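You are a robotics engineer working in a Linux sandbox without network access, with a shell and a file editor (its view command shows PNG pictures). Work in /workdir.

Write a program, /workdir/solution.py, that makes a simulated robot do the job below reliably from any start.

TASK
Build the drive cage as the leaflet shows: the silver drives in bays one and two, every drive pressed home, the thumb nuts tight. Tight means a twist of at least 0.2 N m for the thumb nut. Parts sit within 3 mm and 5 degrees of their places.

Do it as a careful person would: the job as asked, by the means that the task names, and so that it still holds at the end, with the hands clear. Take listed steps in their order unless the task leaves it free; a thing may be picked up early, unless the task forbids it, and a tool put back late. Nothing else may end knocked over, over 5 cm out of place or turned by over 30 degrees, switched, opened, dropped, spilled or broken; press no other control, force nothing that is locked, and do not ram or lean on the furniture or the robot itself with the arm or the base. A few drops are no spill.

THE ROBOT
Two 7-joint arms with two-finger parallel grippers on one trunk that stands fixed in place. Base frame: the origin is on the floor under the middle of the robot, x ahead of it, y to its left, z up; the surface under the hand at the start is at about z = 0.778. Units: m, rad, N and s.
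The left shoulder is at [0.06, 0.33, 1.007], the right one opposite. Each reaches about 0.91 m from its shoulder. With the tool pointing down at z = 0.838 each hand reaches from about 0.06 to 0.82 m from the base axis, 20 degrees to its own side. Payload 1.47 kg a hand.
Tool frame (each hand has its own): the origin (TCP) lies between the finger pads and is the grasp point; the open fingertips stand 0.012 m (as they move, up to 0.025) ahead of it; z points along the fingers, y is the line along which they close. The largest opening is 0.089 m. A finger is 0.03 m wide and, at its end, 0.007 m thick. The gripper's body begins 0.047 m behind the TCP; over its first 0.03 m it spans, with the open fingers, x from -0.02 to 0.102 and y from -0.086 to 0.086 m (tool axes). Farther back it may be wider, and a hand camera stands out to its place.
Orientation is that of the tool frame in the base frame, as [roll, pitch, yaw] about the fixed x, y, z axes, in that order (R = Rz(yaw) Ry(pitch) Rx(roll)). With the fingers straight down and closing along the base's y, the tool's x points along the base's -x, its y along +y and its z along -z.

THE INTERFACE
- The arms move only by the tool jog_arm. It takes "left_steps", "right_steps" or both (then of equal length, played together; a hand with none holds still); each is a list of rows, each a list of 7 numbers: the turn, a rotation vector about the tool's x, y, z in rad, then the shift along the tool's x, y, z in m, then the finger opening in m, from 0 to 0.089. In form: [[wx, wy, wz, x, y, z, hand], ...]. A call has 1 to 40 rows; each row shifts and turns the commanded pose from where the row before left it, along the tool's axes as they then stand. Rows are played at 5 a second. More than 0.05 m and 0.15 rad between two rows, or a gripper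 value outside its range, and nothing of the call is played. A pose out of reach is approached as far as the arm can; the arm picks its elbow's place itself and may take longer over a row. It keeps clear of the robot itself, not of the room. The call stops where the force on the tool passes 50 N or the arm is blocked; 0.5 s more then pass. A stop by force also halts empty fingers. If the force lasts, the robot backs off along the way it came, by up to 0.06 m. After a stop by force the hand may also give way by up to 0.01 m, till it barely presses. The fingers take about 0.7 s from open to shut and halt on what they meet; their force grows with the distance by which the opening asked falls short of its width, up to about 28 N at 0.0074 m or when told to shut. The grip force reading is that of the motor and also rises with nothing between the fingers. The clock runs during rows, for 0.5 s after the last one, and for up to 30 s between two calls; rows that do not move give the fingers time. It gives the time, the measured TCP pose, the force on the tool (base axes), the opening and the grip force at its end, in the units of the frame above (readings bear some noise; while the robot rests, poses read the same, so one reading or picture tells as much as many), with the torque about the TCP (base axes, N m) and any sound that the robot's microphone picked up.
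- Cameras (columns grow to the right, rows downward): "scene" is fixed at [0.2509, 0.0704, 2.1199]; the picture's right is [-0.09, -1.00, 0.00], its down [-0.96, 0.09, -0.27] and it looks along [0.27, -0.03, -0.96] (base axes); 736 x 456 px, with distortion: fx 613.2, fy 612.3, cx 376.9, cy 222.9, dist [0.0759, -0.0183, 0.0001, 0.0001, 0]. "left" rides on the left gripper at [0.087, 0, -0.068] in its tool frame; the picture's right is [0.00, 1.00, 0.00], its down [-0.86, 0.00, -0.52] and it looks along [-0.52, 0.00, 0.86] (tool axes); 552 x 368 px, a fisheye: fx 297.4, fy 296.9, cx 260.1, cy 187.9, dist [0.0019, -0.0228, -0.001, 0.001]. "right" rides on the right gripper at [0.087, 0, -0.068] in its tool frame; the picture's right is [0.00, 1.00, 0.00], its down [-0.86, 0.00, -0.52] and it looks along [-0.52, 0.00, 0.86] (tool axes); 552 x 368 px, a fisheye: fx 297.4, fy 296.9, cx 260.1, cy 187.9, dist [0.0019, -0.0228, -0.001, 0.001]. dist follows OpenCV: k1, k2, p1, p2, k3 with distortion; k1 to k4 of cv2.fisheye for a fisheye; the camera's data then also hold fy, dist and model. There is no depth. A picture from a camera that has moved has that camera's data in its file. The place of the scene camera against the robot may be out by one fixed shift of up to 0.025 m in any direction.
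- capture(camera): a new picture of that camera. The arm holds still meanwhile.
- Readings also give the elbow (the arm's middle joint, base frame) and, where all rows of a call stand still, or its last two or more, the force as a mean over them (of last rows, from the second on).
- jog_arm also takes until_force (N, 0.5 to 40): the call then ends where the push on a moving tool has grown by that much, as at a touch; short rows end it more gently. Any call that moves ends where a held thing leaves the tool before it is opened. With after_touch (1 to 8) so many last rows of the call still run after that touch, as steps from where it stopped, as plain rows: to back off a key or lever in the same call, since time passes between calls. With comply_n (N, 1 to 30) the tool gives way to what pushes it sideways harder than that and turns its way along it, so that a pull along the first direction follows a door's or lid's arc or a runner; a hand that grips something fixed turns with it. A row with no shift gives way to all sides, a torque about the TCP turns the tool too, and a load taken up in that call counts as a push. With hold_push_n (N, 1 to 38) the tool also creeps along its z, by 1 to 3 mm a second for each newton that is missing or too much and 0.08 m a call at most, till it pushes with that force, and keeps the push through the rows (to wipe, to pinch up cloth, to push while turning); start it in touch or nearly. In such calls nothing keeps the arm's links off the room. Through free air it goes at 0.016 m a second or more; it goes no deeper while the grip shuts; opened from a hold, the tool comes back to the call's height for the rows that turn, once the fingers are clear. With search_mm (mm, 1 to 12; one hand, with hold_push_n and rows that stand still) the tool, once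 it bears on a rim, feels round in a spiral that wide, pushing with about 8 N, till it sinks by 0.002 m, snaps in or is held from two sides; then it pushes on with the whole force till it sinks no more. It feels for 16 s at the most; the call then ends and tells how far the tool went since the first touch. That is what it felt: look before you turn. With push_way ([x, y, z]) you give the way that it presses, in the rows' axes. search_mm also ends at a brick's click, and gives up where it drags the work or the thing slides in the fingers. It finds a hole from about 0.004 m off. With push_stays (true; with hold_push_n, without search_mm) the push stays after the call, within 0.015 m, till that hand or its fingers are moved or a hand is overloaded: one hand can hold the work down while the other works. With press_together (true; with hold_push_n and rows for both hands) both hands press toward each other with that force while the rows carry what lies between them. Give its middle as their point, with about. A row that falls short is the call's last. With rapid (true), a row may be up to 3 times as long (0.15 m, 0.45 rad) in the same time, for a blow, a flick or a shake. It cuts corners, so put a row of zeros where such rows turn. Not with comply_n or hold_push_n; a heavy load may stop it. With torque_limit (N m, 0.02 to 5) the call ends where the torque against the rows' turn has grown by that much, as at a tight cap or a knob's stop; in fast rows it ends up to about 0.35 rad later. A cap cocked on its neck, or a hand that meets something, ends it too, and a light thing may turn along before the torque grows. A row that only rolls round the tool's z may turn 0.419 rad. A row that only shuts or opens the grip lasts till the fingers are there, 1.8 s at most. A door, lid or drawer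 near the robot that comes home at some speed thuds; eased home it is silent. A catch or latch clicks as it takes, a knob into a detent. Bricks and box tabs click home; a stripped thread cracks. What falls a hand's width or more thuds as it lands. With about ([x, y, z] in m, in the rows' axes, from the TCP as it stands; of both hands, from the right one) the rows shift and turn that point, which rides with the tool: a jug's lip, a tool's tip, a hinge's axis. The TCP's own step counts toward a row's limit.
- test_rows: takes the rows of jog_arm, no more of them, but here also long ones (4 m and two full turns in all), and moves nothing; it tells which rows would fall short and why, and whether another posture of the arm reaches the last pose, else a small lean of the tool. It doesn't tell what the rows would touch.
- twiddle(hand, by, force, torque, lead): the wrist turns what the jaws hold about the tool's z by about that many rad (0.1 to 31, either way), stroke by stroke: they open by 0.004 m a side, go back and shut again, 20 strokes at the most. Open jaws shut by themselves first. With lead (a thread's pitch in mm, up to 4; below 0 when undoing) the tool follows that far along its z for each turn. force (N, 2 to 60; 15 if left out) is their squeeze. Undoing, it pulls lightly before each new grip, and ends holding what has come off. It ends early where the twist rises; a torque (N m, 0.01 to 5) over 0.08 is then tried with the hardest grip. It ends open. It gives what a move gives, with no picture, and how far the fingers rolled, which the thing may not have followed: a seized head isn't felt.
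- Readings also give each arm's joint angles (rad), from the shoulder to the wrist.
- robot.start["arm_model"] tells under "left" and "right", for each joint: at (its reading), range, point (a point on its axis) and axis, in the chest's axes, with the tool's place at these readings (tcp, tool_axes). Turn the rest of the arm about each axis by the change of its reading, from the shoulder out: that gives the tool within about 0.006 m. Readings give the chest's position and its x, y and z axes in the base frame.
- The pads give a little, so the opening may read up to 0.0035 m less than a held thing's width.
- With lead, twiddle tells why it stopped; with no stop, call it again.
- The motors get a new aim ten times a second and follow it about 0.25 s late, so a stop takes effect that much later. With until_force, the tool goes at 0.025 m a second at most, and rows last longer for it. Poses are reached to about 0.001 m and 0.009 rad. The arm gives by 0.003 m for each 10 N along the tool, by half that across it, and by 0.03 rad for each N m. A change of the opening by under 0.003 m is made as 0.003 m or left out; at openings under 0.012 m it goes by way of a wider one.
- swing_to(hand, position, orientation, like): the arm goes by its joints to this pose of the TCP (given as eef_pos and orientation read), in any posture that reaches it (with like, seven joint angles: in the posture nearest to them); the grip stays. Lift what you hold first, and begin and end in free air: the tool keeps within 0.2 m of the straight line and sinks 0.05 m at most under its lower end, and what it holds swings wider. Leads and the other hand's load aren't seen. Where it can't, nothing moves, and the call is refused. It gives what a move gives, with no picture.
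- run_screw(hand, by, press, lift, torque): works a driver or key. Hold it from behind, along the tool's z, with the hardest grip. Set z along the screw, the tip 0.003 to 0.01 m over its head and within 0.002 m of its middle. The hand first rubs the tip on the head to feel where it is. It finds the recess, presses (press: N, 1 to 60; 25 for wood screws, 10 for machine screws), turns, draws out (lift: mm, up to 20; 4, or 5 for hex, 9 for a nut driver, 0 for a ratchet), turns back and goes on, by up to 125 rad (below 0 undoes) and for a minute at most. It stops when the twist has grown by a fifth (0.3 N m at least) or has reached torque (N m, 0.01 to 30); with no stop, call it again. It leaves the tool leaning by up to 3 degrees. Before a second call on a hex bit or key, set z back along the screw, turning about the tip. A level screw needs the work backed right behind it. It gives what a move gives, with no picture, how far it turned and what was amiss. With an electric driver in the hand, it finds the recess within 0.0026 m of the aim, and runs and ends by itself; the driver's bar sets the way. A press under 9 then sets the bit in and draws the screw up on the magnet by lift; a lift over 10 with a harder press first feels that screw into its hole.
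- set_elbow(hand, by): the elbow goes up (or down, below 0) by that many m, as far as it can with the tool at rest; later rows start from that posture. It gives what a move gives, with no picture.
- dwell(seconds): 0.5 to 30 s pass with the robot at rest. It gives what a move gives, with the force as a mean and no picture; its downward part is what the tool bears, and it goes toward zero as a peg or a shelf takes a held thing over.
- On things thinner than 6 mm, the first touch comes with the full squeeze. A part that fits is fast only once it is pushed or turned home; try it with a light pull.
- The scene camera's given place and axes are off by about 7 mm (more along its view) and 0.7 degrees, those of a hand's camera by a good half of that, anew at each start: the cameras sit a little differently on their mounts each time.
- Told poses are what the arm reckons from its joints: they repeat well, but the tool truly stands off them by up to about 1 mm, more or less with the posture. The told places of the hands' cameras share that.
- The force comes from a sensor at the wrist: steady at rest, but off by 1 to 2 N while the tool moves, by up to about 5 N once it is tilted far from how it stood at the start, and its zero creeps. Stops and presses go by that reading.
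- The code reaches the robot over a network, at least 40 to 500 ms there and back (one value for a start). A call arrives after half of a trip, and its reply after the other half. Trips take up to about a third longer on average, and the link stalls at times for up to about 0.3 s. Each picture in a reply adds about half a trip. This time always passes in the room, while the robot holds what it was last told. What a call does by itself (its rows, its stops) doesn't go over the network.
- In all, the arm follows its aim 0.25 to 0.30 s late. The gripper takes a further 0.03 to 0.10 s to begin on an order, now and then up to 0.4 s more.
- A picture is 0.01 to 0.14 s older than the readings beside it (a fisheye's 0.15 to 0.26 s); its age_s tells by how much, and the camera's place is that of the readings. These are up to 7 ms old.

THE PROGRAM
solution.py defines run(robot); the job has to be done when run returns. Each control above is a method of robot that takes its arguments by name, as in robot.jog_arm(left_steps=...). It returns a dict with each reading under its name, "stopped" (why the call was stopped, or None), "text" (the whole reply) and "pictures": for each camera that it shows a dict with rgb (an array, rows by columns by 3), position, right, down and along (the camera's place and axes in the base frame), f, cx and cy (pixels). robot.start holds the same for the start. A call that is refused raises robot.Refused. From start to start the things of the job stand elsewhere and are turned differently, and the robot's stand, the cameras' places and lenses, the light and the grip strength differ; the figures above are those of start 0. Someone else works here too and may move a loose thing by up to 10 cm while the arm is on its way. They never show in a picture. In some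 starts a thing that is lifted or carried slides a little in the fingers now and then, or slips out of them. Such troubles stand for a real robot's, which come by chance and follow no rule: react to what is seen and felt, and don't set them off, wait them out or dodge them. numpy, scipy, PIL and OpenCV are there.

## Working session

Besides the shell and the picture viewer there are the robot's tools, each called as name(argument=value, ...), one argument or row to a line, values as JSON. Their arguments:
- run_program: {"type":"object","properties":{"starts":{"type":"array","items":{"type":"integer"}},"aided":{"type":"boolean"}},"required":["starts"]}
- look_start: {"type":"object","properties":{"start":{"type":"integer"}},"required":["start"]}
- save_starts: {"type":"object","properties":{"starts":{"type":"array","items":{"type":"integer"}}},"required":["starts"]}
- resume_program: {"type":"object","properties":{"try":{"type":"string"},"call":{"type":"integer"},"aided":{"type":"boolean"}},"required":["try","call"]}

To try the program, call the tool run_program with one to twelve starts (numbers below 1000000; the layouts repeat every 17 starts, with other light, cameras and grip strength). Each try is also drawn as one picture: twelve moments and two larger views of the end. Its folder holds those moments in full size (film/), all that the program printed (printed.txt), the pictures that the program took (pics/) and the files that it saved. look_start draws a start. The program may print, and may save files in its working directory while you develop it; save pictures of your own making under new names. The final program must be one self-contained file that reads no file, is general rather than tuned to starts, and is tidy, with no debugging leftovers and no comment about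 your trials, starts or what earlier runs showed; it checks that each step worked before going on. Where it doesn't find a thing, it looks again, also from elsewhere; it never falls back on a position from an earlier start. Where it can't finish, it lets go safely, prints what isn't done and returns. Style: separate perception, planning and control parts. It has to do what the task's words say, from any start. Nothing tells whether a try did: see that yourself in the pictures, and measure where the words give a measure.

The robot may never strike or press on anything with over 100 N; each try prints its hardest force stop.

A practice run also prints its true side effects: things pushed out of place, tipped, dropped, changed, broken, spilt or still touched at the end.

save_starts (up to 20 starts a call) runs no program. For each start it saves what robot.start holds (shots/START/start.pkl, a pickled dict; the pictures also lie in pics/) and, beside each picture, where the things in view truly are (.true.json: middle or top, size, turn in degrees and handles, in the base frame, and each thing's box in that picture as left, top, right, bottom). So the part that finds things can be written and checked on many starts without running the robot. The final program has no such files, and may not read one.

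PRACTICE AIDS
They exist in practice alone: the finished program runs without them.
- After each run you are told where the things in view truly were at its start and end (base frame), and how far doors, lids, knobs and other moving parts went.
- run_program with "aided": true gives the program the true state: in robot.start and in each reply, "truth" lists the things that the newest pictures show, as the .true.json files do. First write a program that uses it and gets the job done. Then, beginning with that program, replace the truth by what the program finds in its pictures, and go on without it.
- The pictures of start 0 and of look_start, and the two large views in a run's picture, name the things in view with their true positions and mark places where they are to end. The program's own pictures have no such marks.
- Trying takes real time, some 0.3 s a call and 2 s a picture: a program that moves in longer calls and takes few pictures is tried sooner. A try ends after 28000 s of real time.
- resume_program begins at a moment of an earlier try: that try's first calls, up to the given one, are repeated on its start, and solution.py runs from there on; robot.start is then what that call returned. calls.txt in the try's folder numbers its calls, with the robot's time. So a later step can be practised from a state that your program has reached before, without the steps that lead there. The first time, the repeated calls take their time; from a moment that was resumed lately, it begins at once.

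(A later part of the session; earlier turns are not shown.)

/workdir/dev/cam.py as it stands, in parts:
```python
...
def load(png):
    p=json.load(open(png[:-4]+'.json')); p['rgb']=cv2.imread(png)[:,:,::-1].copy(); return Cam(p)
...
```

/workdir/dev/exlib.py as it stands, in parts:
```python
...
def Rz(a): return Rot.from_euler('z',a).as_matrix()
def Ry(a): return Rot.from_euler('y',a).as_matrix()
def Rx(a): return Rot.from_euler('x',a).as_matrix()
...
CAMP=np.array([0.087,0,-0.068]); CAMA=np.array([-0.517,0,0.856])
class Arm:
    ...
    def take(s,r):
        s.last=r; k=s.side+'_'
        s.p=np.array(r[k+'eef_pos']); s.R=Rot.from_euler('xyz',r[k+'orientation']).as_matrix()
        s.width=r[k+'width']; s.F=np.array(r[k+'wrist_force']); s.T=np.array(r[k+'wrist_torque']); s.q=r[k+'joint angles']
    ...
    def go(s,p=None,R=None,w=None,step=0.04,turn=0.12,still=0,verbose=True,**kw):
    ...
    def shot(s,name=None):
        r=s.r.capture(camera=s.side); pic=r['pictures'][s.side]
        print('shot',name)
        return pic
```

run_program(
  starts=[2],
)

```text
start 2: the program ran to its end; ended at 41 s after 42 calls; force stops 0; side effects: none; picture: runs/003_start2/film.png
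truly, at the start (base frame, m): cage floor middle [0.547, 0.038, 0.843], turned -90.0 degrees; backplane middle [0.662, 0.052, 0.793], turned -87.0 degrees; grooved wall middle [0.604, -0.145, 0.837], turned -90.0 degrees; grooved wall middle [0.656, -0.145, 0.837], turned 90.0 degrees; divider middle [0.49, 0.385, 0.822], turned -90.0 degrees; divider middle [0.49, 0.349, 0.822], turned -90.0 degrees; divider middle [0.49, 0.313, 0.822], turned -90.0 degrees; divider middle [0.49, 0.277, 0.822], turned -90.0 degrees; divider middle [0.49, 0.241, 0.822], turned -90.0 degrees; divider middle [0.49, 0.205, 0.822], turned -90.0 degrees; cage cover middle [0.481, -0.18, 0.792], turned -97.0 degrees; flash drive middle [0.615, 0.249, 0.832], turned -90.0 degrees; flash drive middle [0.615, 0.387, 0.832], turned -90.0 degrees; disk drive middle [0.615, 0.203, 0.832], turned -90.0 degrees; disk drive middle [0.615, 0.295, 0.832], turned -90.0 degrees; disk drive middle [0.615, 0.341, 0.832], turned -90.0 degrees
truly, at the end (base frame, m): cage floor middle [0.547, 0.038, 0.843], turned -90.0 degrees; backplane middle [0.662, 0.052, 0.793], turned -87.0 degrees; grooved wall middle [0.604, -0.145, 0.837], turned -90.0 degrees; grooved wall middle [0.656, -0.145, 0.837], turned 90.0 degrees; divider middle [0.49, 0.385, 0.822], turned -90.0 degrees; divider middle [0.49, 0.349, 0.822], turned -90.0 degrees; divider middle [0.49, 0.313, 0.822], turned -90.0 degrees; divider middle [0.49, 0.277, 0.822], turned -90.0 degrees; divider middle [0.49, 0.241, 0.822], turned -90.0 degrees; divider middle [0.49, 0.205, 0.822], turned -90.0 degrees; cage cover middle [0.481, -0.18, 0.792], turned -97.0 degrees; flash drive middle [0.615, 0.249, 0.832], turned -90.0 degrees; flash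 drive middle [0.615, 0.387, 0.832], turned -90.0 degrees; disk drive middle [0.615, 0.203, 0.832], turned -90.0 degrees; disk drive middle [0.615, 0.295, 0.832], turned -90.0 degrees; disk drive middle [0.615, 0.341, 0.832], turned -90.0 degrees
01] stop None t 15.9 [] 1.01
shot bp near
right go [0.662 0.052 0.99 ] err mm [ -1.5  -1.7 -90.8] rot mrad [ 3.5887 -5.0029 -1.5837] w 0.0887 F [0.3 0.2 0.7] T [-0.05  0.04 -0.01] stop None t 17.8 [] 1.63
right go [ 0.65  -0.145  0.99 ] err mm [-0.7  0.   1.3] rot mrad [ 1.5919 -1.0013 -1.5919] w 0.0887 F [ 0.  -0.2  0.1] T [-0.01  0.03  0.  ] stop None t 19.8 [] 2.1
right go [ 0.6615 -0.145   0.9337] err mm [-2.5686  0.6    10.6867] rot mrad [ -1.645  -72.063   -3.1005] w 0.0887 F [-0.2  0.4 -0.2] T [-0.08 -0.02  0.  ] stop None t 21.4 [] 1.1
shot walls
right go [ 0.58  -0.145  0.94 ] err mm [ 0.2 -0.2  0.7] rot mrad [-3.5927 -0.0029  1.5927] w 0.0887 F [-0.2 -0.1 -0.2] T [ 0.02 -0.02  0.  ] stop None t 23.7 [] 1.35
shot walls
right go [ 0.604 -0.145  0.94 ] err mm [-10.6  -1.   -0.9] rot mrad [  -2.4205   -0.9385 -605.2017] w 0.0887 F [ 0.2  0.1 -0.1] T [-0.03  0.04  0.  ] stop None t 27.2 [] 2.44
shot walls
right go [ 0.5  -0.18  0.94] err mm [-0.1  0.7 -0.5] rot mrad [ 1.5926 -0.0045 -5.5927] w 0.0887 F [0.3 0.4 0.2] T [-0.05  0.05  0.  ] stop None t 29.9 [] 1.41
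right go [ 0.5105 -0.18    0.8435] err mm [0.9619 0.1    0.8747] rot mrad [1.4905 2.9368 3.0457] w 0.0887 F [0.2 0.8 0. ] T [-0.13  0.03  0.04] stop None t 31.8 [] 1.53
shot cover
right go [ 0.33  -0.242  0.86 ] err mm [117.   46.1 -11.6] rot mrad [ -4.9633 219.9744  12.937 ] w 0.0887 F [-0.2  0.5  0. ] T [-0.09 -0.02  0.01] stop stopped in row 4 (right hand): the arm was blocked (upper arm on something outside); the commanded pose is now the measured one t 33.9 [] 1.28
shot nut
right go [ 0.28  -0.242  0.83 ] err mm [158.7  47.   17.8] rot mrad [ -7.8682 544.0257  14.9262] w 0.0887 F [-0.2  0.3  0. ] T [-0.07 -0.03  0.01] stop stopped in row 2 (right hand): the arm was blocked (upper arm on something outside); the commanded pose is now the measured one t 35.7 [] 1.56
shot nut
right go [ 0.4 -0.3  1. ] err mm [  35.6   99.8 -138.5] rot mrad [ -3.5541 173.9747  22.6742] w 0.0887 F [0.1 0.3 0.1] T [-0.06  0.02  0.02] stop stopped in row 2 (right hand): the arm was blocked (upper arm on something outside); the commanded pose is now the measured one t 37.6 [] 0.99
left go [0.49  0.295 0.92 ] err mm [0.1 1.3 0.1] rot mrad [-0.5974  5.9995  1.5944] w 0.0887 F [-0.3  0.3  0. ] T [-0.02 -0.05  0.  ] stop None t 39.6 [] 1.45
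shot div
left go [0.615 0.295 0.94 ] err mm [ 0.3 -1.2  0.8] rot mrad [-0.5906 -7.0002  0.5906] w 0.0887 F [-0.2 -0.2  0.1] T [ 0.02 -0.04 -0.01] stop None t 41.1 [] 0.81
shot drv
```

```bash
cd /workdir; ls runs/003_start2 runs/003_start2/*/; cat runs/003_start2/printed.txt; cat runs/003_start2/calls.txt | cut -c1-200
```

```text
runs/003_start2:
calls.txt
film
film.png
pics
printed.txt
solution.py

runs/003_start2/film/:
00_0s.png
01_6s.png
02_6s.png
03_11s.png
04_18s.png
05_24s.png
06_24s.png
07_30s.png
08_36s.png
09_41s.png
10_41s.png
11_41s.png

runs/003_start2/pics/:
000_left.json
000_left.png
000_right.json
000_right.png
000_scene.json
000_scene.png
003_right.json
003_right.png
005_right.json
005_right.png
007_right.json
007_right.png
010_right.json
010_right.png
012_right.json
012_right.png
014_right.json
014_right.png
016_right.json
016_right.png
020_right.json
020_right.png
022_right.json
022_right.png
024_right.json
024_right.png
029_right.json
029_right.png
032_right.json
032_right.png
034_right.json
034_right.png
038_right.json
038_right.png
040_right.json
040_right.png
043_right.json
043_right.png
046_left.json
046_left.png
049_left.json
049_left.png
right go [ 0.4971 -0.0783  1.082 ] err mm [ 0.1  0.  -0.2] rot mrad [0. 0. 0.] w 0.0887 F [-0.3 -0.1  0.3] T [ 0.   -0.05 -0.01] stop None t 0.8 [] 0.46
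t: 0.8
left_eef_pos: [0.329, 0.3255, 1.129]
left_orientation: [-3.138, -0.002, -3.14]
left_wrist_force: [0.1, 0.0, 0.0]
left_wrist_torque: [0.0, 0.01, 0.0]
left_width: 0.0887
left_finger_force: 0.1
left_joint angles: [1.045, -0.887, -0.538, 2.124, -0.417, 1.805, -2.559]
left_elbow: [-0.0161, 0.515, 1.2272]
right_eef_pos: [0.4972, -0.0783, 1.0818]
right_orientation: [3.141, 0.0, 3.142]
right_wrist_force: [-0.3, -0.1, 0.3]
right_wrist_torque: [0.0, -0.05, -0.01]
right_width: 0.0887
right_finger_force: 0.1
right_joint angles: [0.11, 0.099, 0.442, 1.604, -0.044, 1.447, -2.587]
right_elbow: [0.1341, -0.2989, 1.294]
right joints allow a turn about the tool's z of: [5.585, -0.349]
chest position: [0.0001, 0.0, 1.007]
chest axes: [[1.0, 0.0, -0.0001], [0.0, 1.0, 0.0], [0.0001, 0.0, 1.0]]
dict_keys(['stopped', 'text', 't', 'left_eef_pos', 'left_orientation', 'left_wrist_force', 'left_wrist_torque', 'left_width', 'left_finger_force', 'left_joint angles', 'left_elbow', 'right_eef_pos', 'right_orientation', 'right_wrist_force', 'right_wrist_torque', 'right_width', 'right_finger_force', 'right_joint angles', 'right_elbow', "right joints allow a turn about the tool's z of", 'chest position', 'chest axes', 'pictures'])
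right go [0.8285 0.0005 1.0259] err mm [-86.4353 -21.1509  13.8717] rot mrad [ 11.8159 124.1807  35.499 ] w 0.0887 F [ 0.9 -0.9  0.1] T [0.1  0.1  0.05] stop None t 3.1 [] 1.43
shot leaf
right go [0.8468 0.1256 1.0259] err mm [-105.2353 -144.8509   13.5717] rot mrad [ 11.5728 123.2002  37.4956] w 0.0887 F [ 0.9 -0.3  0.1] T [0.03 0.14 0.01] stop None t 4.0 [] 0.53
shot leaf
right go [0.8651 0.2507 1.0259] err mm [-123.4353 -269.9509   13.3717] rot mrad [ 11.5728 123.2002  37.4956] w 0.0887 F [ 1.  -0.2  0. ] T [0.02 0.14 0.01] stop None t 4.9 [] 0.81
shot leaf
right go [0.8283 0.2561 0.9617] err mm [ -86.895  -274.1521   76.7217] rot mrad [ 11.5728 123.2002  37.4956] w 0.0887 F [ 0.6 -0.3 -0.1] T [0.03 0.08 0.01] stop None t 5.8 [] 0.52
shot leaf
right go [0.81   0.131  0.9617] err mm [ -68.395  -147.2521   75.0217] rot mrad [ 11.2757 120.2154  36.4943] w 0.0887 F [ 1.1 -0.3  0.3] T [0.04 0.17 0.02] stop None t 6.7 [] 0.63
shot leaf
right go [0.7917 0.0059 0.9617] err mm [-17.695   -8.5521  23.6217] rot mrad [ 9.9183 35.6764  9.5676] w 0.0887 F [ 0.9 -0.6  0.1] T [0.09 0.13 0.04] stop None t 8.0 [] 0.71
shot leaf
right go [0.7488 0.0377 0.9171] err mm [ 20.9258 -37.4691  60.8711] rot mrad [ -19.7092 -170.0965   10.2362] w 0.0887 F [ 1.  -0.3  0.3] T [0.02 0.17 0.01] stop None t 9.0 [] 0.81
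shot leaf
right go [0.5  0.04 1.03] err mm [-0.4  0.4  0.2] rot mrad [ 0.4059 -5.0001 -0.5916] w 0.0887 F [ 0.4 -0.5  0.3] T [ 0.03  0.04 -0.01] stop None t 11.2 [] 1.04
right go [0.5572 0.038  0.9416] err mm [-0.2329  1.2     0.1545] rot mrad [0.3792 1.9348 3.453 ] w 0.0887 F [ 0.2  0.8 -0.5] T [-0.11  0.07  0.02] stop None t 13.2 [] 2.01
shot floor
right go [0.6761 0.052  0.922 ] err mm [-113.894   -13.3      18.6786] rot mrad [-1.5026  3.9315  4.1403] w 0.0887 F [-0.3  0.5 -0.5] T [-0.09 -0.02  0.03] stop None t 14.2 [] 0.52
shot bp
right go [0.662 0.052 0.87 ] err mm [-0.7 -0.3 -0.2] rot mrad [ 1.595   2.9987 -1.595 ] w 0.0887 F [ 0.   0.4 -0.3] T [-0.08 -0.03 -0.01] stop None t 15.9 [] 1.01
shot bp near
right go [0.662 0.052 0.99 ] err mm [ -1.5  -1.7 -90.8] rot mrad [ 3.5887 -5.0029 -1.5837] w 0.0887 F [0.3 0.2 0.7] T [-0.05  0.04 -0.01] stop None t 17.8 [] 1.63
right go [ 0.65  -0.145  0.99 ] err mm [-0.7  0.   1.3] rot mrad [ 1.5919 -1.0013 -1.5919] w 0.0887 F [ 0.  -0.2  0.1] T [-0.01  0.03  0.  ] stop None t 19.8 [] 2.1
right go [ 0.6615 -0.145   0.9337] err mm [-2.5686  0.6    10.6867] rot mrad [ -1.645  -72.063   -3.1005] w 0.0887 F [-0.2  0.4 -0.2] T [-0.08 -0.02  0.  ] stop None t 21.4 [] 1.1
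shot walls
right go [ 0.58  -0.145  0.94 ] err mm [ 0.2 -0.2  0.7] rot mrad [-3.5927 -0.0029  1.5927] w 0.0887 F [-0.2 -0.1 -0.2] T [ 0.02 -0.02  0.  ] stop None t 23.7 [] 1.35
shot walls
right go [ 0.604 -0.145  0.94 ] err mm [-10.6  -1.   -0.9] rot mrad [  -2.4205   -0.9385 -605.2017] w 0.0887 F [ 0.2  0.1 -0.1] T [-0.03  0.04  0.  ] stop None t 27.2 [] 2.44
shot walls
right go [ 0.5  -0.18  0.94] err mm [-0.1  0.7 -0.5] rot mrad [ 1.5926 -0.0045 -5.5927] w 0.0887 F [0.3 0.4 0.2] T [-0.05  0.05  0.  ] stop None t 29.9 [] 1.41
right go [ 0.5105 -0.18    0.8435] err mm [0.9619 0.1    0.8747] rot mrad [1.4905 2.9368 3.0457] w 0.0887 F [0.2 0.8 0. ] T [-0.13  0.03  0.04] stop None t 31.8 [] 1.53
shot cover
right go [ 0.33  -0.242  0.86 ] err mm [117.   46.1 -11.6] rot mrad [ -4.9633 219.9744  12.937 ] w 0.0887 F [-0.2  0.5  0. ] T [-0.09 -0.02  0.01] stop stopped in row 4 (right hand): the arm was blocked (upper arm on something outside); the commanded pose is now the measured one t 33.9 [] 1.28
shot nut
right go [ 0.28  -0.242  0.83 ] err mm [158.7  47.   17.8] rot mrad [ -7.8682 544.0257  14.9262] w 0.0887 F [-0.2  0.3  0. ] T [-0.07 -0.03  0.01] stop stopped in row 2 (right hand): the arm was blocked (upper arm on something outside); the commanded pose is now the measured one t 35.7 [] 1.56
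shot nut
right go [ 0.4 -0.3  1. ] err mm [  35.6   99.8 -138.5] rot mrad [ -3.5541 173.9747  22.6742] w 0.0887 F [0.1 0.3 0.1] T [-0.06  0.02  0.02] stop stopped in row 2 (right hand): the arm was blocked (upper arm on something outside); the commanded pose is now the measured one t 37.6 [] 0.99
left go [0.49  0.295 0.92 ] err mm [0.1 1.3 0.1] rot mrad [-0.5974  5.9995  1.5944] w 0.0887 F [-0.3  0.3  0. ] T [-0.02 -0.05  0.  ] stop None t 39.6 [] 1.45
shot div
left go [0.615 0.295 0.94 ] err mm [ 0.3 -1.2  0.8] rot mrad [-0.5906 -7.0002  0.5906] w 0.0887 F [-0.2 -0.2  0.1] T [ 0.02 -0.04 -0.01] stop None t 41.1 [] 0.81
shot drv
1 0.8 s jog_arm
2 3.1 s jog_arm
3 3.1 s capture
4 4.0 s jog_arm
5 4.0 s capture
6 4.9 s jog_arm
7 4.9 s capture
8 5.8 s jog_arm
9 5.8 s capture
10 6.7 s jog_arm
11 6.8 s capture
12 8.0 s jog_arm
13 8.0 s capture
14 9.0 s jog_arm
15 9.1 s capture
16 11.2 s jog_arm
17 13.2 s jog_arm
18 13.3 s capture
19 14.2 s jog_arm
20 14.2 s capture
21 15.9 s jog_arm
22 15.9 s capture
23 17.8 s jog_arm
24 19.8 s jog_arm
25 21.4 s jog_arm
26 21.4 s capture
27 23.7 s jog_arm
28 23.8 s capture
29 27.2 s jog_arm
30 27.3 s capture
31 29.9 s jog_arm
32 31.8 s jog_arm
33 31.9 s capture
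34 33.9 s jog_arm
35 34.0 s capture
36 35.7 s jog_arm
37 35.8 s capture
38 37.6 s jog_arm
39 39.6 s jog_arm
40 39.6 s capture
41 41.1 s jog_arm
42 41.1 s capture
```

View /workdir/runs/003_start2/film.png

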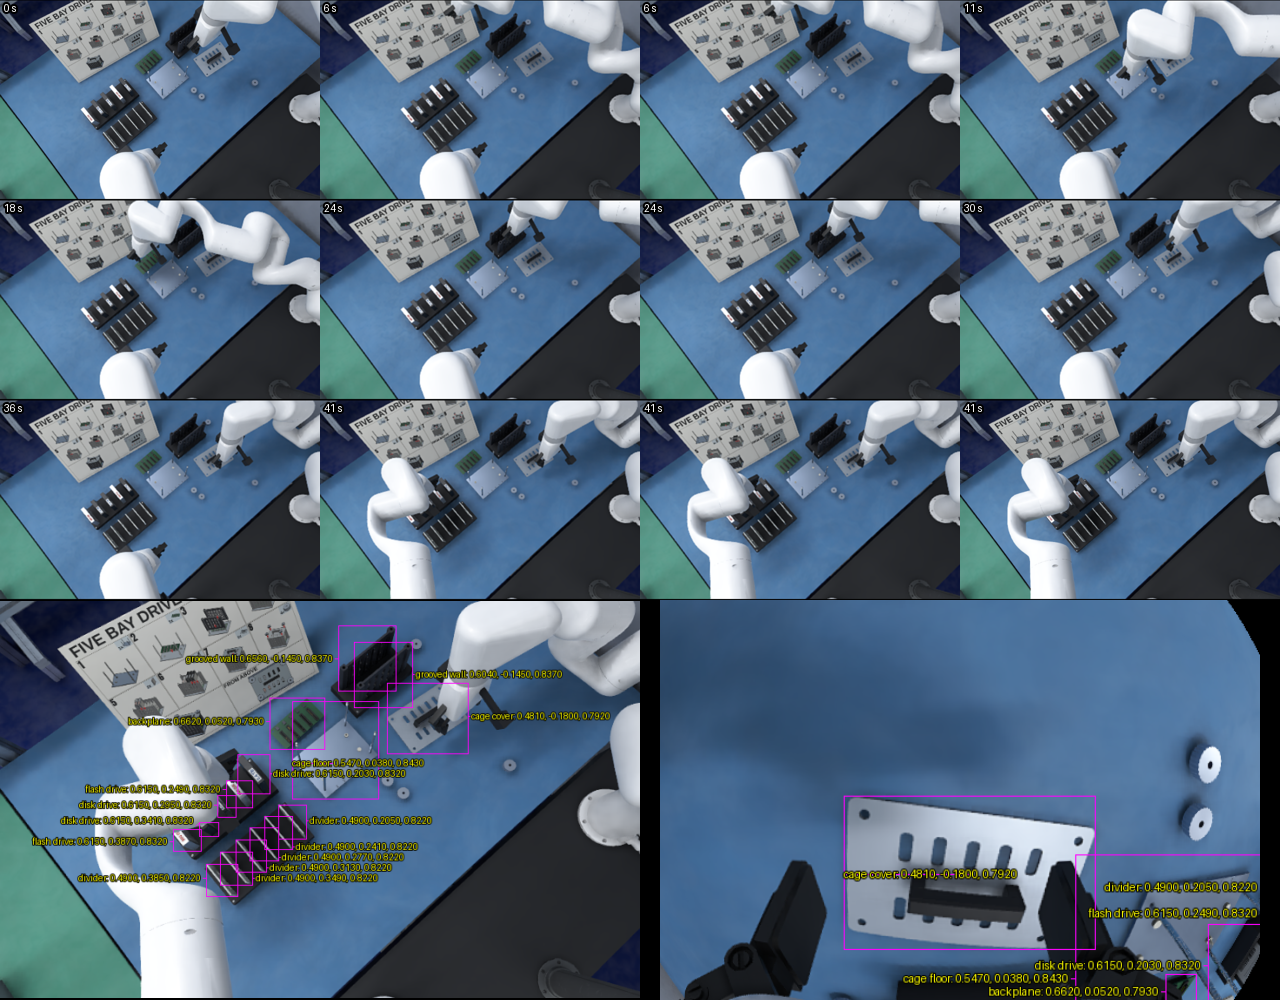

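```bash
cd /workdir; cat > dev/mont.py <<'EOF'
import sys,cv2,numpy as np
# mont.py out scale cols files...
out,sc,cols=sys.argv[1],float(sys.argv[2]),int(sys.argv[3]); fs=sys.argv[4:]
ims=[]
for f in fs:
    rot=f.endswith('@'); f=f.rstrip('@'); g=1
    if '^' in f: f,g=f.split('^'); g=float(g)
    crop=None
    if ':' in f: f,c=f.split(':'); crop=[int(v) for v in c.split(',')]
    im=cv2.imread(f)
    if crop: im=im[crop[1]:crop[3],crop[0]:crop[2]]
    if g!=1: im=(255*(im/255.)**g).astype(np.uint8)
    if rot: im=im[::-1,::-1].copy()
    im=cv2.resize(im,None,fx=sc,fy=sc,interpolation=cv2.INTER_CUBIC)
    cv2.putText(im,f.split('/')[-1][:-4],(3,14),0,0.5,(0,255,255),1); ims.append(im)
H=max(i.shape[0] for i in ims);W=max(i.shape[1] for i in ims)
ims=[cv2.copyMakeBorder(i,0,H-i.shape[0],0,W-i.shape[1],0) for i in ims]
while len(ims)%cols: ims.append(ims[0]*0)
cv2.imwrite(out,np.vstack([np.hstack(ims[i:i+cols]) for i in range(0,len(ims),cols)]))
EOF
D=runs/003_start2/pics; python3 dev/mont.py pics/a.png 1.8 2 $D/003_right.png@ $D/016_right.png@ $D/020_right.png@ $D/024_right.png@;  python3 dev/mont.py pics/b.png 1.8 2 $D/029_right.png@^0.5 $D/032_right.png@^0.5 $D/034_right.png@^0.5 $D/038_right.png@ $D/046_left.png@ $D/049_left.png@; python3 dev/mont.py pics/c.png 1 2 runs/003_start2/film/11_41s.png runs/003_start2/film/08_36s.png
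```

```text
[ WARN:0@0.007] global loadsave.cpp:275 findDecoder imread_('runs/003_start2/pics/029_right.png@'): can't open/read file: check file path/integrity
Traceback (most recent call last):
  File "/workdir/dev/mont.py", line 12, in <module>
    if g!=1: im=(255*(im/255.)**g).astype(np.uint8)
                      ~~^~~~~
TypeError: unsupported operand type(s) for /: 'NoneType' and 'float'
```

View /workdir/pics/a.png

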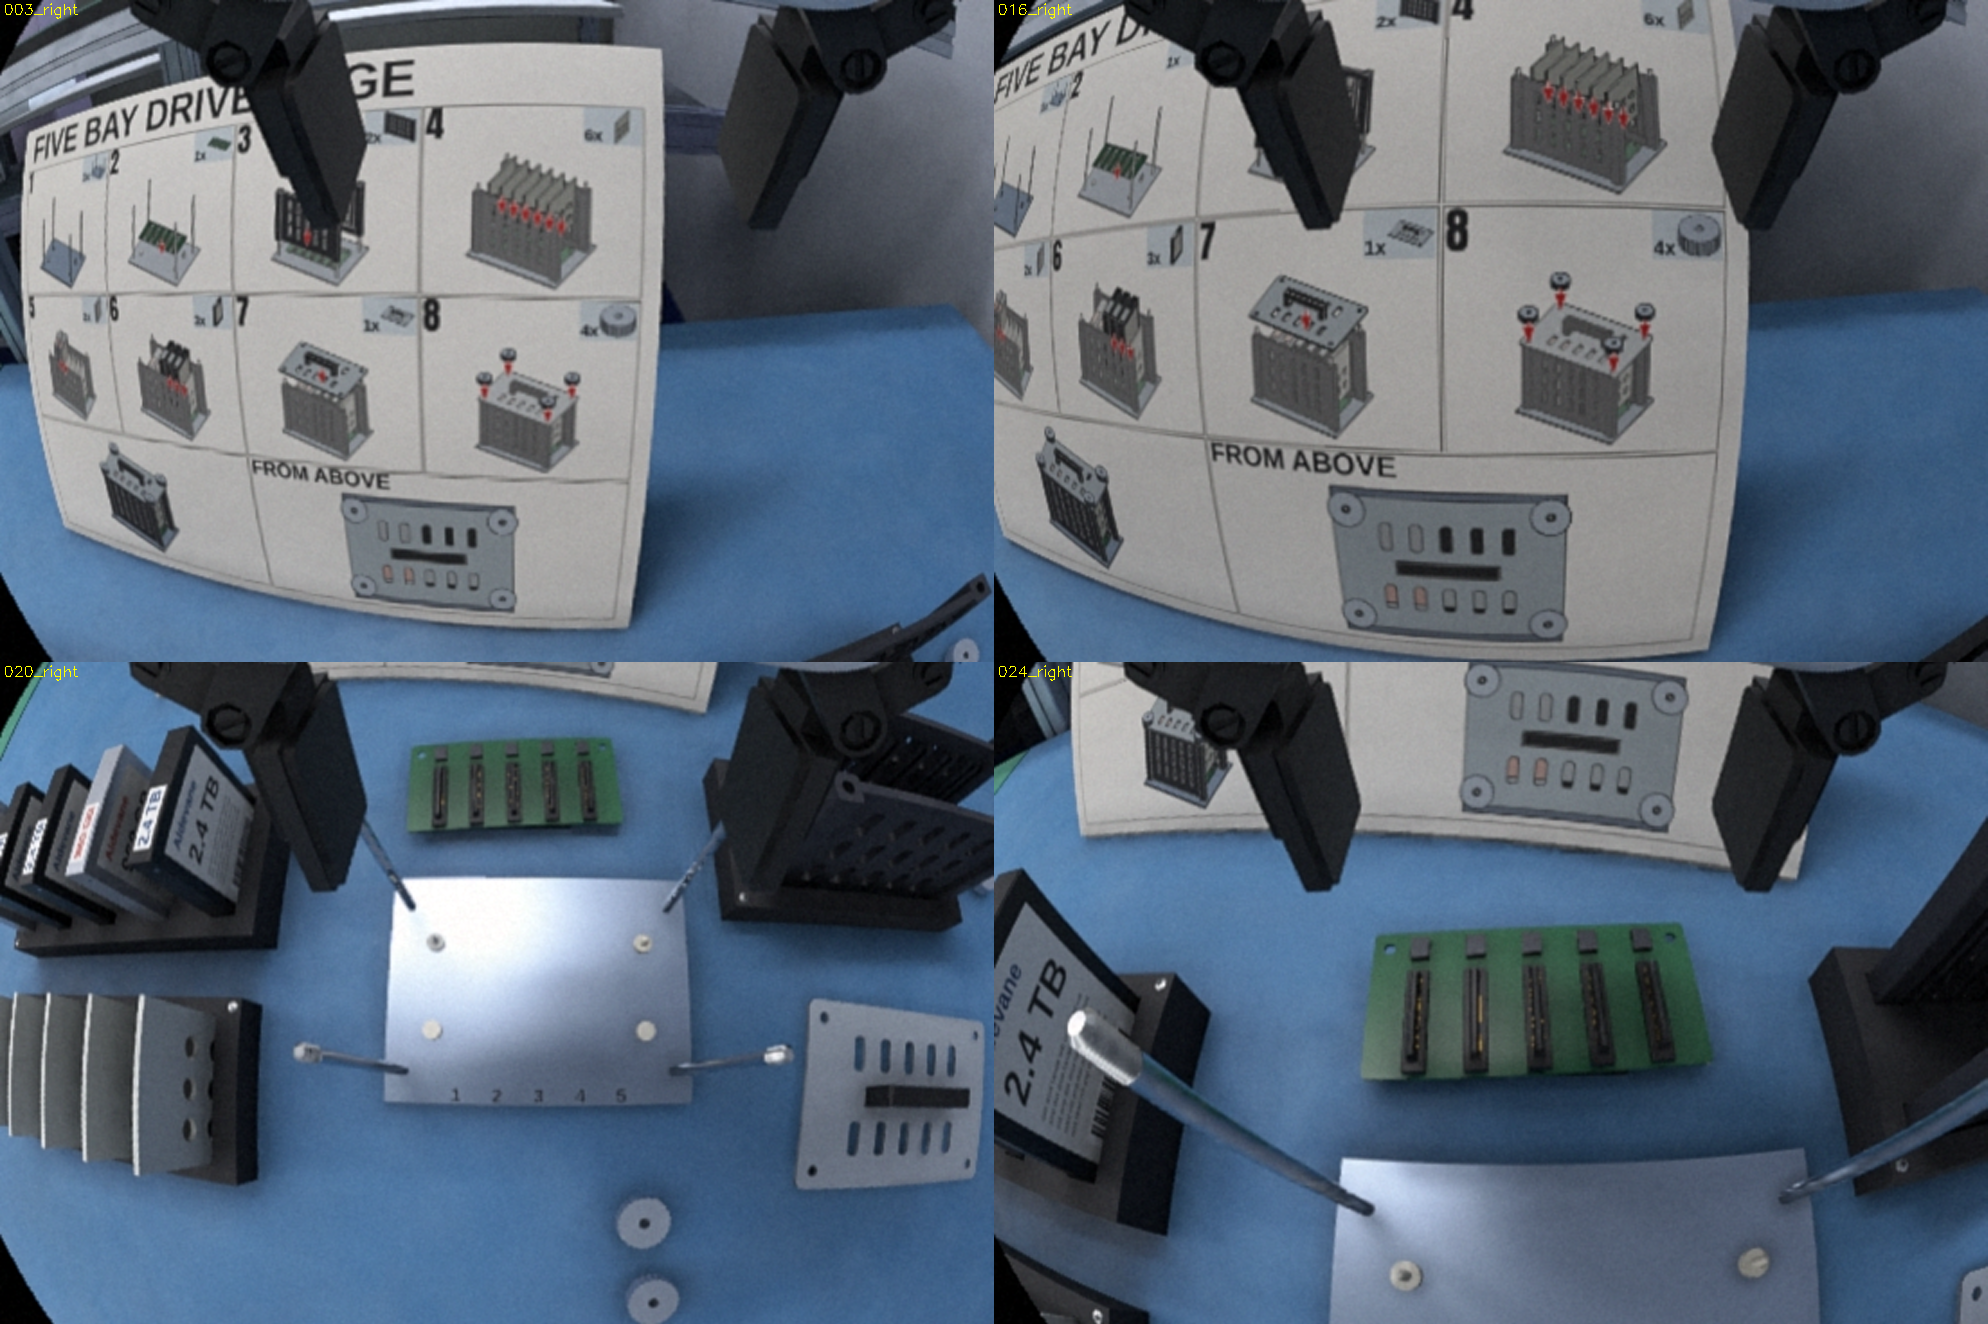

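View /workdir/pics/b.png

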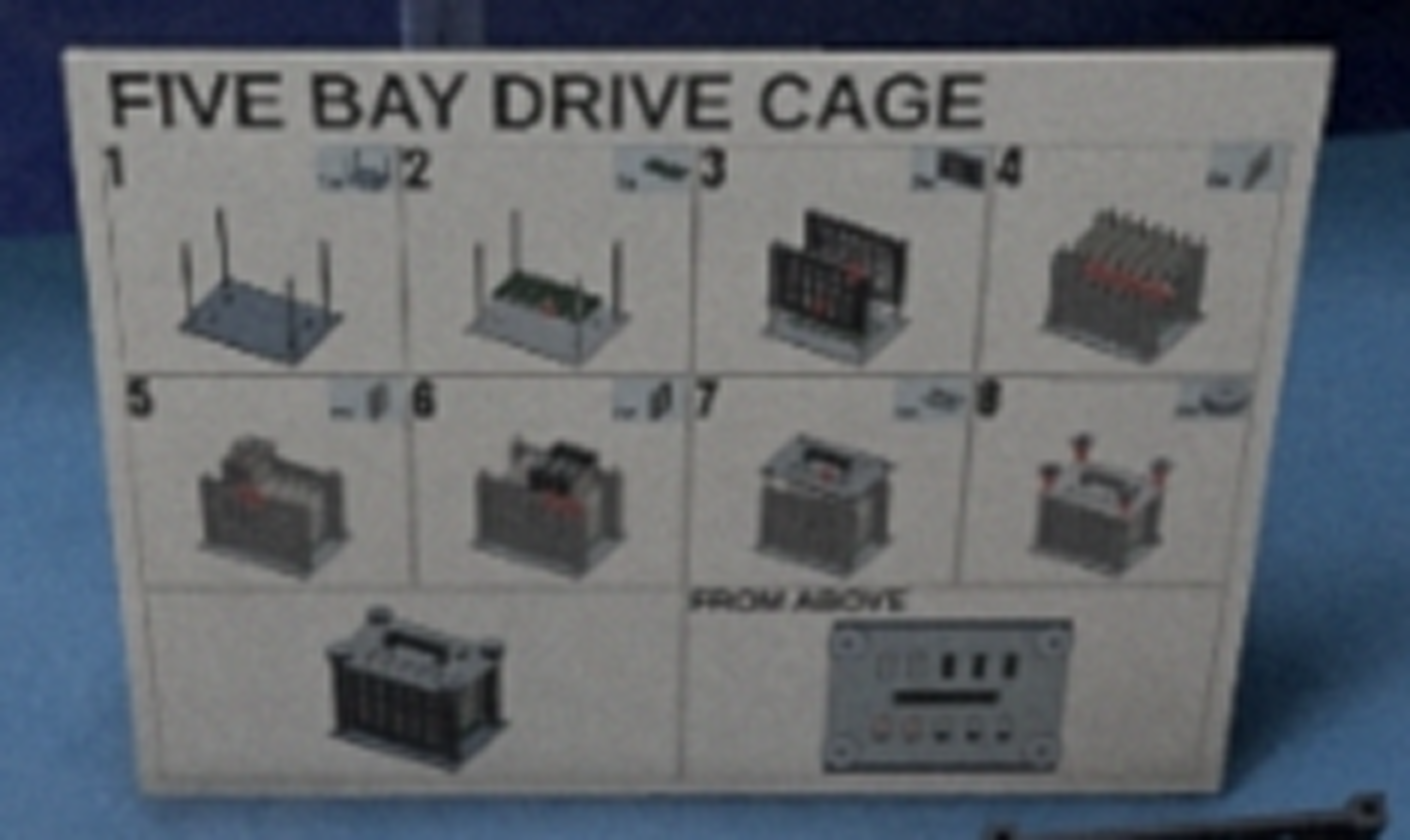

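```bash
cd /workdir; D=runs/003_start2/pics; python3 dev/mont.py pics/b.png 1.8 2 $D/029_right.png^0.5@ $D/032_right.png^0.5@ $D/034_right.png^0.5@ $D/038_right.png@ $D/046_left.png@ $D/049_left.png@
```

```text
(no output)
```

View /workdir/pics/b.png

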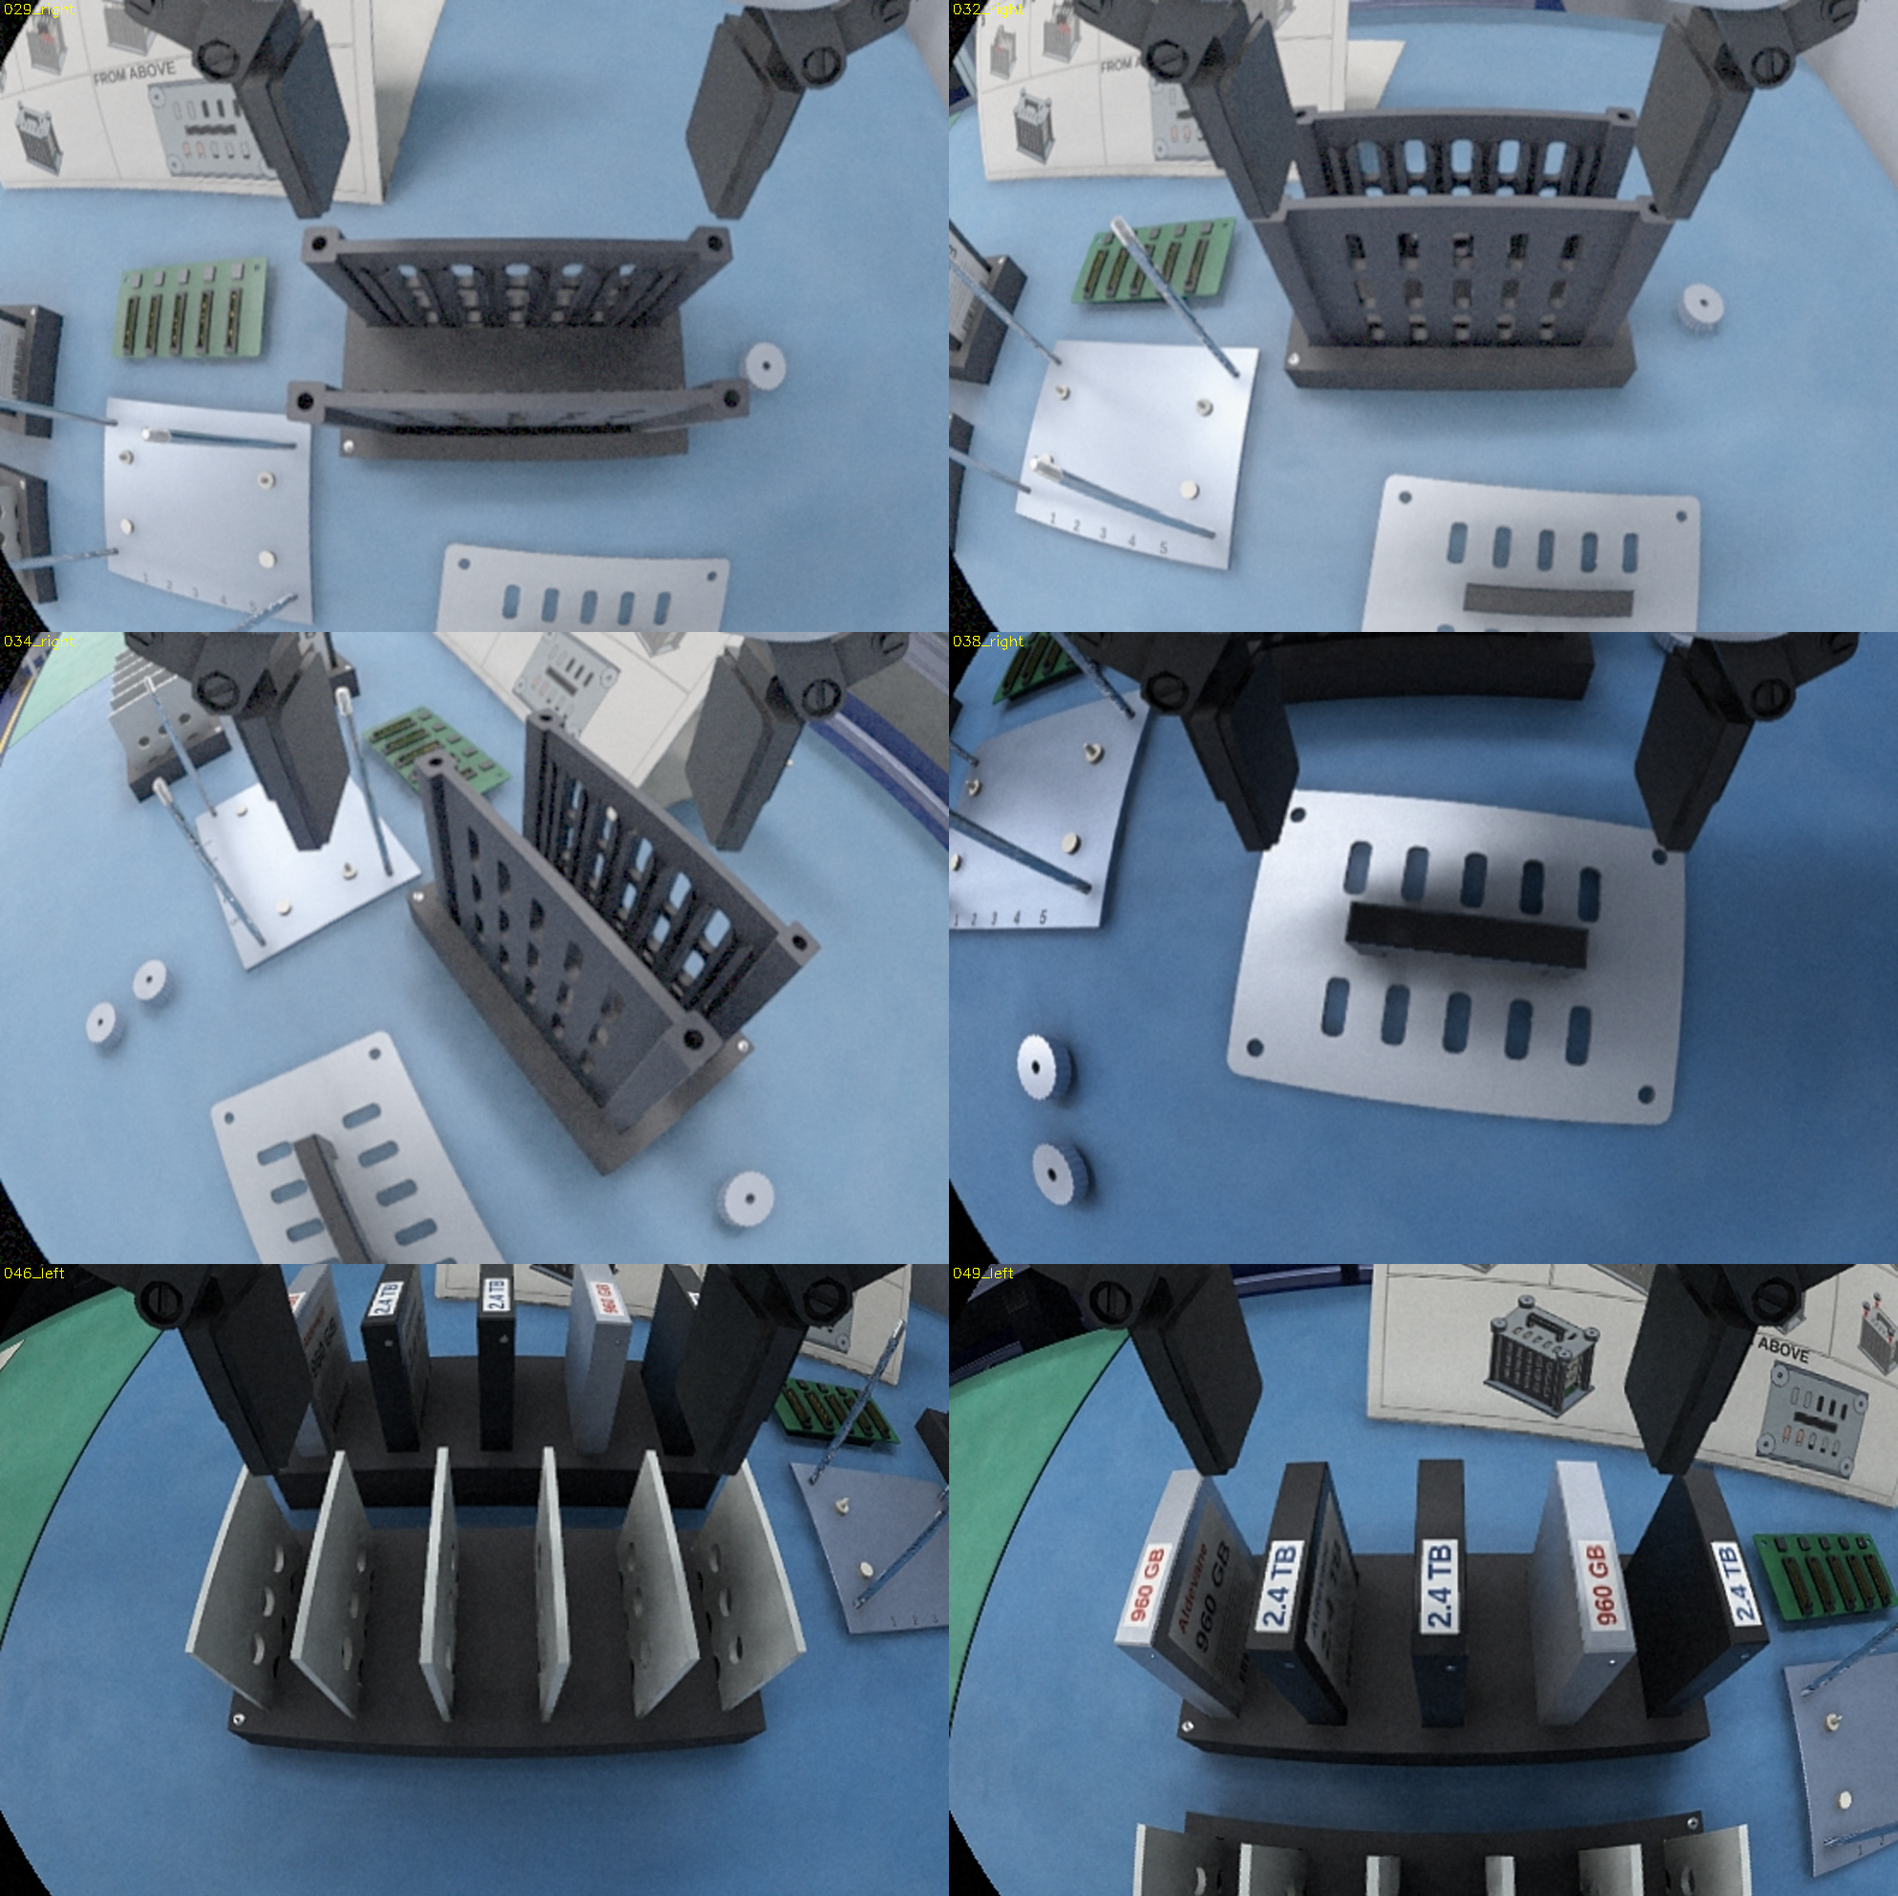

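```bash
cd /workdir; cat >> dev/exlib.py <<'EOF'
def head(h=0,pitch=0,roll=0):
    """tool down, camera side toward heading h; pitch>0 swings the fingers toward the camera side"""
    return Rz(np.radians(h))@Ry(np.radians(-pitch))@Rx(np.radians(roll))@np.diag([1.,-1,-1])
class Kin:
    def __init__(s,start,side):
        m=start['arm_model'][side]; s.q0=np.array(m['at']); s.rng=np.array(m['range']); c=np.array(start['chest position'])
        s.pt=np.array(m['point'])+c; s.ax=np.array(m['axis']); s.ax/=np.linalg.norm(s.ax,axis=1)[:,None]
        s.tcp=np.array(m['tcp'])+c; s.R0=Rot.from_matrix(np.array(m['tool_axes']).T).as_matrix()
    def fk(s,q):
        R=np.eye(3); t=np.zeros(3); P=[];A=[]
        for i in range(7):
            P.append(R@s.pt[i]+t); A.append(R@s.ax[i])
            Ri=cv2.Rodrigues(s.ax[i]*(q[i]-s.q0[i]))[0]
            t=t+R@(s.pt[i]-Ri@s.pt[i]); R=R@Ri
        return R@s.tcp+t,R@s.R0,np.array(P),np.array(A)
    def ik(s,p,R):
        d=p-s.pt[0]; az=np.arctan2(d[1],d[0]); q=np.array([az*s.ax[0][2],0.1,0,1.7,0,1.3,0.])
        _,R1,_,A=s.fk(q); 
        q[6]=np.clip(np.arctan2(np.cross(R1[:,0],R[:,0])@A[6],R1[:,0]@R[:,0]),-3,3)
        free=[0,1,3,4,5,6]
        for it in range(100):
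            p1,R1,P,A=s.fk(q); e=np.r_[p-p1,0.3*Rot.from_matrix(R@R1.T).as_rotvec()]
            if np.linalg.norm(e)<1e-5: break
            J=np.c_[np.cross(A,p1-P),0.3*A].T[:,free]
            dq=J.T@np.linalg.solve(J@J.T+1e-4*np.eye(6),e); dq*=min(1,0.3/np.abs(dq).max())
            q[free]+=dq; q=np.clip(q,s.rng[:,0],s.rng[:,1])
        return q,np.linalg.norm(e)
def swing(a,p,R):
    k=Kin(a.r.start,a.side); q,e=k.ik(np.array(p,float),R)
    t=time.time()
    r=a.r.swing_to(hand=a.side,position=[float(v) for v in p],orientation=[float(v) for v in Rot.from_matrix(R).as_euler('xyz')],like=[float(v) for v in q]); a.take(r)
    print('swing',a.side,p,'want',q,round(e,4),'got',a.q,a.p,r[a.side+'_elbow'],r['stopped'],r['t'],round(time.time()-t,2))
EOF
python3 - <<'EOF'
exec(open('/workdir/dev/exlib.py').read())
import pickle
s=pickle.load(open('/workdir/shots/2/start.pkl','rb'))
for side in ('left','right'):
    k=Kin(s,side); print(k.fk(np.array(s[side+'_joint angles']))[0],s[side+'_eef_pos'])
    sg=1 if side=='left' else -1
    for p in ([0.45,0,1.0],[0.45,0,0.8],[0.3,0.33*sg,0.8],[0.3,0.33*sg,1.1],[0.7,0.2*sg,0.88],[0.25,0.15*sg,0.8]):
        q,e=k.ik(np.array(p),head(0)); print(side,p,q,round(e,4),k.fk(q)[2][3])
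EOF
cat dev/exlib.py > solution.py; cat >> solution.py <<'EOF'
def run(robot):
    L=Arm(robot,'left'); A=Arm(robot,'right')
    swing(L,[0.35,0.35,1.08],head(0)); swing(A,[0.45,-0.15,1.08],head(0))
    def raw(a,row,n=1,**kw):
        p0,R0=a.p,a.R; t=time.time()
        r=robot.jog_arm(**{a.side+'_steps':[row+[0.089]]*n},**kw); a.take(r)
        print('raw',row,n,'moved mm',R0.T@(a.p-p0)*1000,'mrad',Rot.from_matrix(R0.T@a.R).as_rotvec()*1000,a.q,r['t'],round(time.time()-t,2))
    for i in range(2): raw(A,[0,0,0,0,0,0])
    for i in range(4): raw(A,[0,0,0,0.0003,0,0])
    for i in range(4): raw(A,[0,0,0,-0.0003,0,0])
    for i in range(4): raw(A,[0,0,0,0,0.0003,0])
    for i in range(4): raw(A,[0,0.002,0,0,0,0])
    for i in range(4): raw(A,[0,-0.002,0,0,0,0])
    for i in range(4): raw(A,[0.002,0,0,0,0,0])
    for i in range(4): raw(A,[0,0,0.002,0,0,0])
    for i in range(3): raw(A,[0,0,0,0,0,0.02])
    for i in range(3): raw(A,[0,0,0,0,0,-0.02])
    raw(A,[0,0,0,0,0,0],5)
    for i in range(2): raw(A,[0,0,0,0,0,0.002],10)
    print(robot.test_rows(right_steps=[[0,0,0,0.4,0,0,0.089]])['text'])
    print(robot.test_rows(right_steps=[[0,0,0,0.04,0,0,0.089]]))
    F=np.array([0.547,0.038,0.782])
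    for h,pt,d in ((0,0,0.28),(90,0,0.28),(-90,0,0.28),(0,25,0.25),(-45,10,0.26),(45,10,0.26),(-130,0,0.28)):
        R=head(h,pt); A.go(F-R@(CAMP+d*CAMA),R); A.shot('floor'); print(A.q,A.last['right_elbow'])
    A.go([0.45,-0.15,1.0],head(0))
    F=np.array([0.481,-0.18,0.782])
    for h,pt,d in ((0,0,0.2),(90,0,0.22),(-90,0,0.22),(0,30,0.16)):
        R=head(h,pt); A.go(F-R@(CAMP+d*CAMA),R); A.shot('cover'); print(A.q,A.last['right_elbow'])
    A.go([0.45,-0.15,0.96],head(0))
    for p,R in (([0.66,-0.145,0.93],head(0,0)),([0.66,-0.145,0.93],head(0,25)),([0.63,-0.145,0.93],head(90,0)),([0.63,-0.145,0.93],head(-90,0))):
        A.go(p,R); A.shot('wall'); print(A.q,A.last['right_elbow'])
    A.go([0.4,-0.3,1.05],head(0))
    L.go([0.6,0.25,0.97],head(0))
    L.go([0.662,0.052,0.93],head(0,10)); L.shot('bp')
    L.go([0.662,0.052,0.93],head(-90,0)); L.shot('bp')
    L.go([0.672,0.052,0.84],head(-90,0),w=0.02); L.shot('bp')
    L.go([0.672,0.052,0.93],head(-90,0))
EOF
```

```text
[0.3291 0.3257 1.1295] [0.329, 0.3256, 1.129]
left [0.45, 0, 1.0] [ 0.7022  0.1179  0.      1.8038 -0.      1.2199  0.7021] 0.0 [0.1262 0.2741 1.2918]
left [0.45, 0, 0.8] [ 0.7021  0.3749  0.      2.0723 -0.      0.6944  0.7021] 0.0 [0.1793 0.2292 1.2605]
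left [0.3, 0.33, 0.8] [-0.0002 -0.4772  0.      3.0409 -0.0001  0.5779 -0.0002] 0.0 [-0.0279  0.33    1.2914]
left [0.3, 0.33, 1.1] [-0.0001 -0.7984  0.      2.3097 -0.      1.6303 -0.0002] 0.0 [-0.1132  0.33    1.2491]
left [0.7, 0.2, 0.88] [ 0.2004  0.7176  0.      1.2658 -0.      1.1582  0.2003] 0.0 [0.2876 0.2838 1.1932]
left [0.25, 0.15, 0.8] [ 0.7581 -0.3764  0.      2.9699 -0.0001  0.5481  0.7581] 0.0 [0.0173 0.3705 1.2988]
[ 0.4969 -0.0778  1.0715] [0.4971, -0.0783, 1.072]
right [0.45, 0, 1.0] [0.702  0.1178 0.     1.804  0.0001 1.2199 0.7021] 0.0 [ 0.1261 -0.2741  1.2918]
right [0.45, 0, 0.8] [0.702  0.3749 0.     2.0725 0.0001 0.6943 0.7021] 0.0 [ 0.1792 -0.2292  1.2604]
right [0.3, -0.33, 0.8] [-0.0004 -0.4772  0.      3.0411  0.0001  0.5778 -0.0004] 0.0 [-0.028  -0.33    1.2914]
right [0.3, -0.33, 1.1] [-0.0005 -0.7986  0.      2.3097  0.0001  1.6306 -0.0004] 0.0 [-0.1133 -0.3299  1.249 ]
right [0.7, -0.2, 0.88] [0.2001 0.7176 0.     1.2661 0.     1.158  0.2003] 0.0 [ 0.2876 -0.2838  1.1933]
right [0.25, -0.15, 0.8] [ 0.758  -0.3764  0.      2.9702  0.0001  0.548   0.7581] 0.0 [ 0.0172 -0.3705  1.2988]
```

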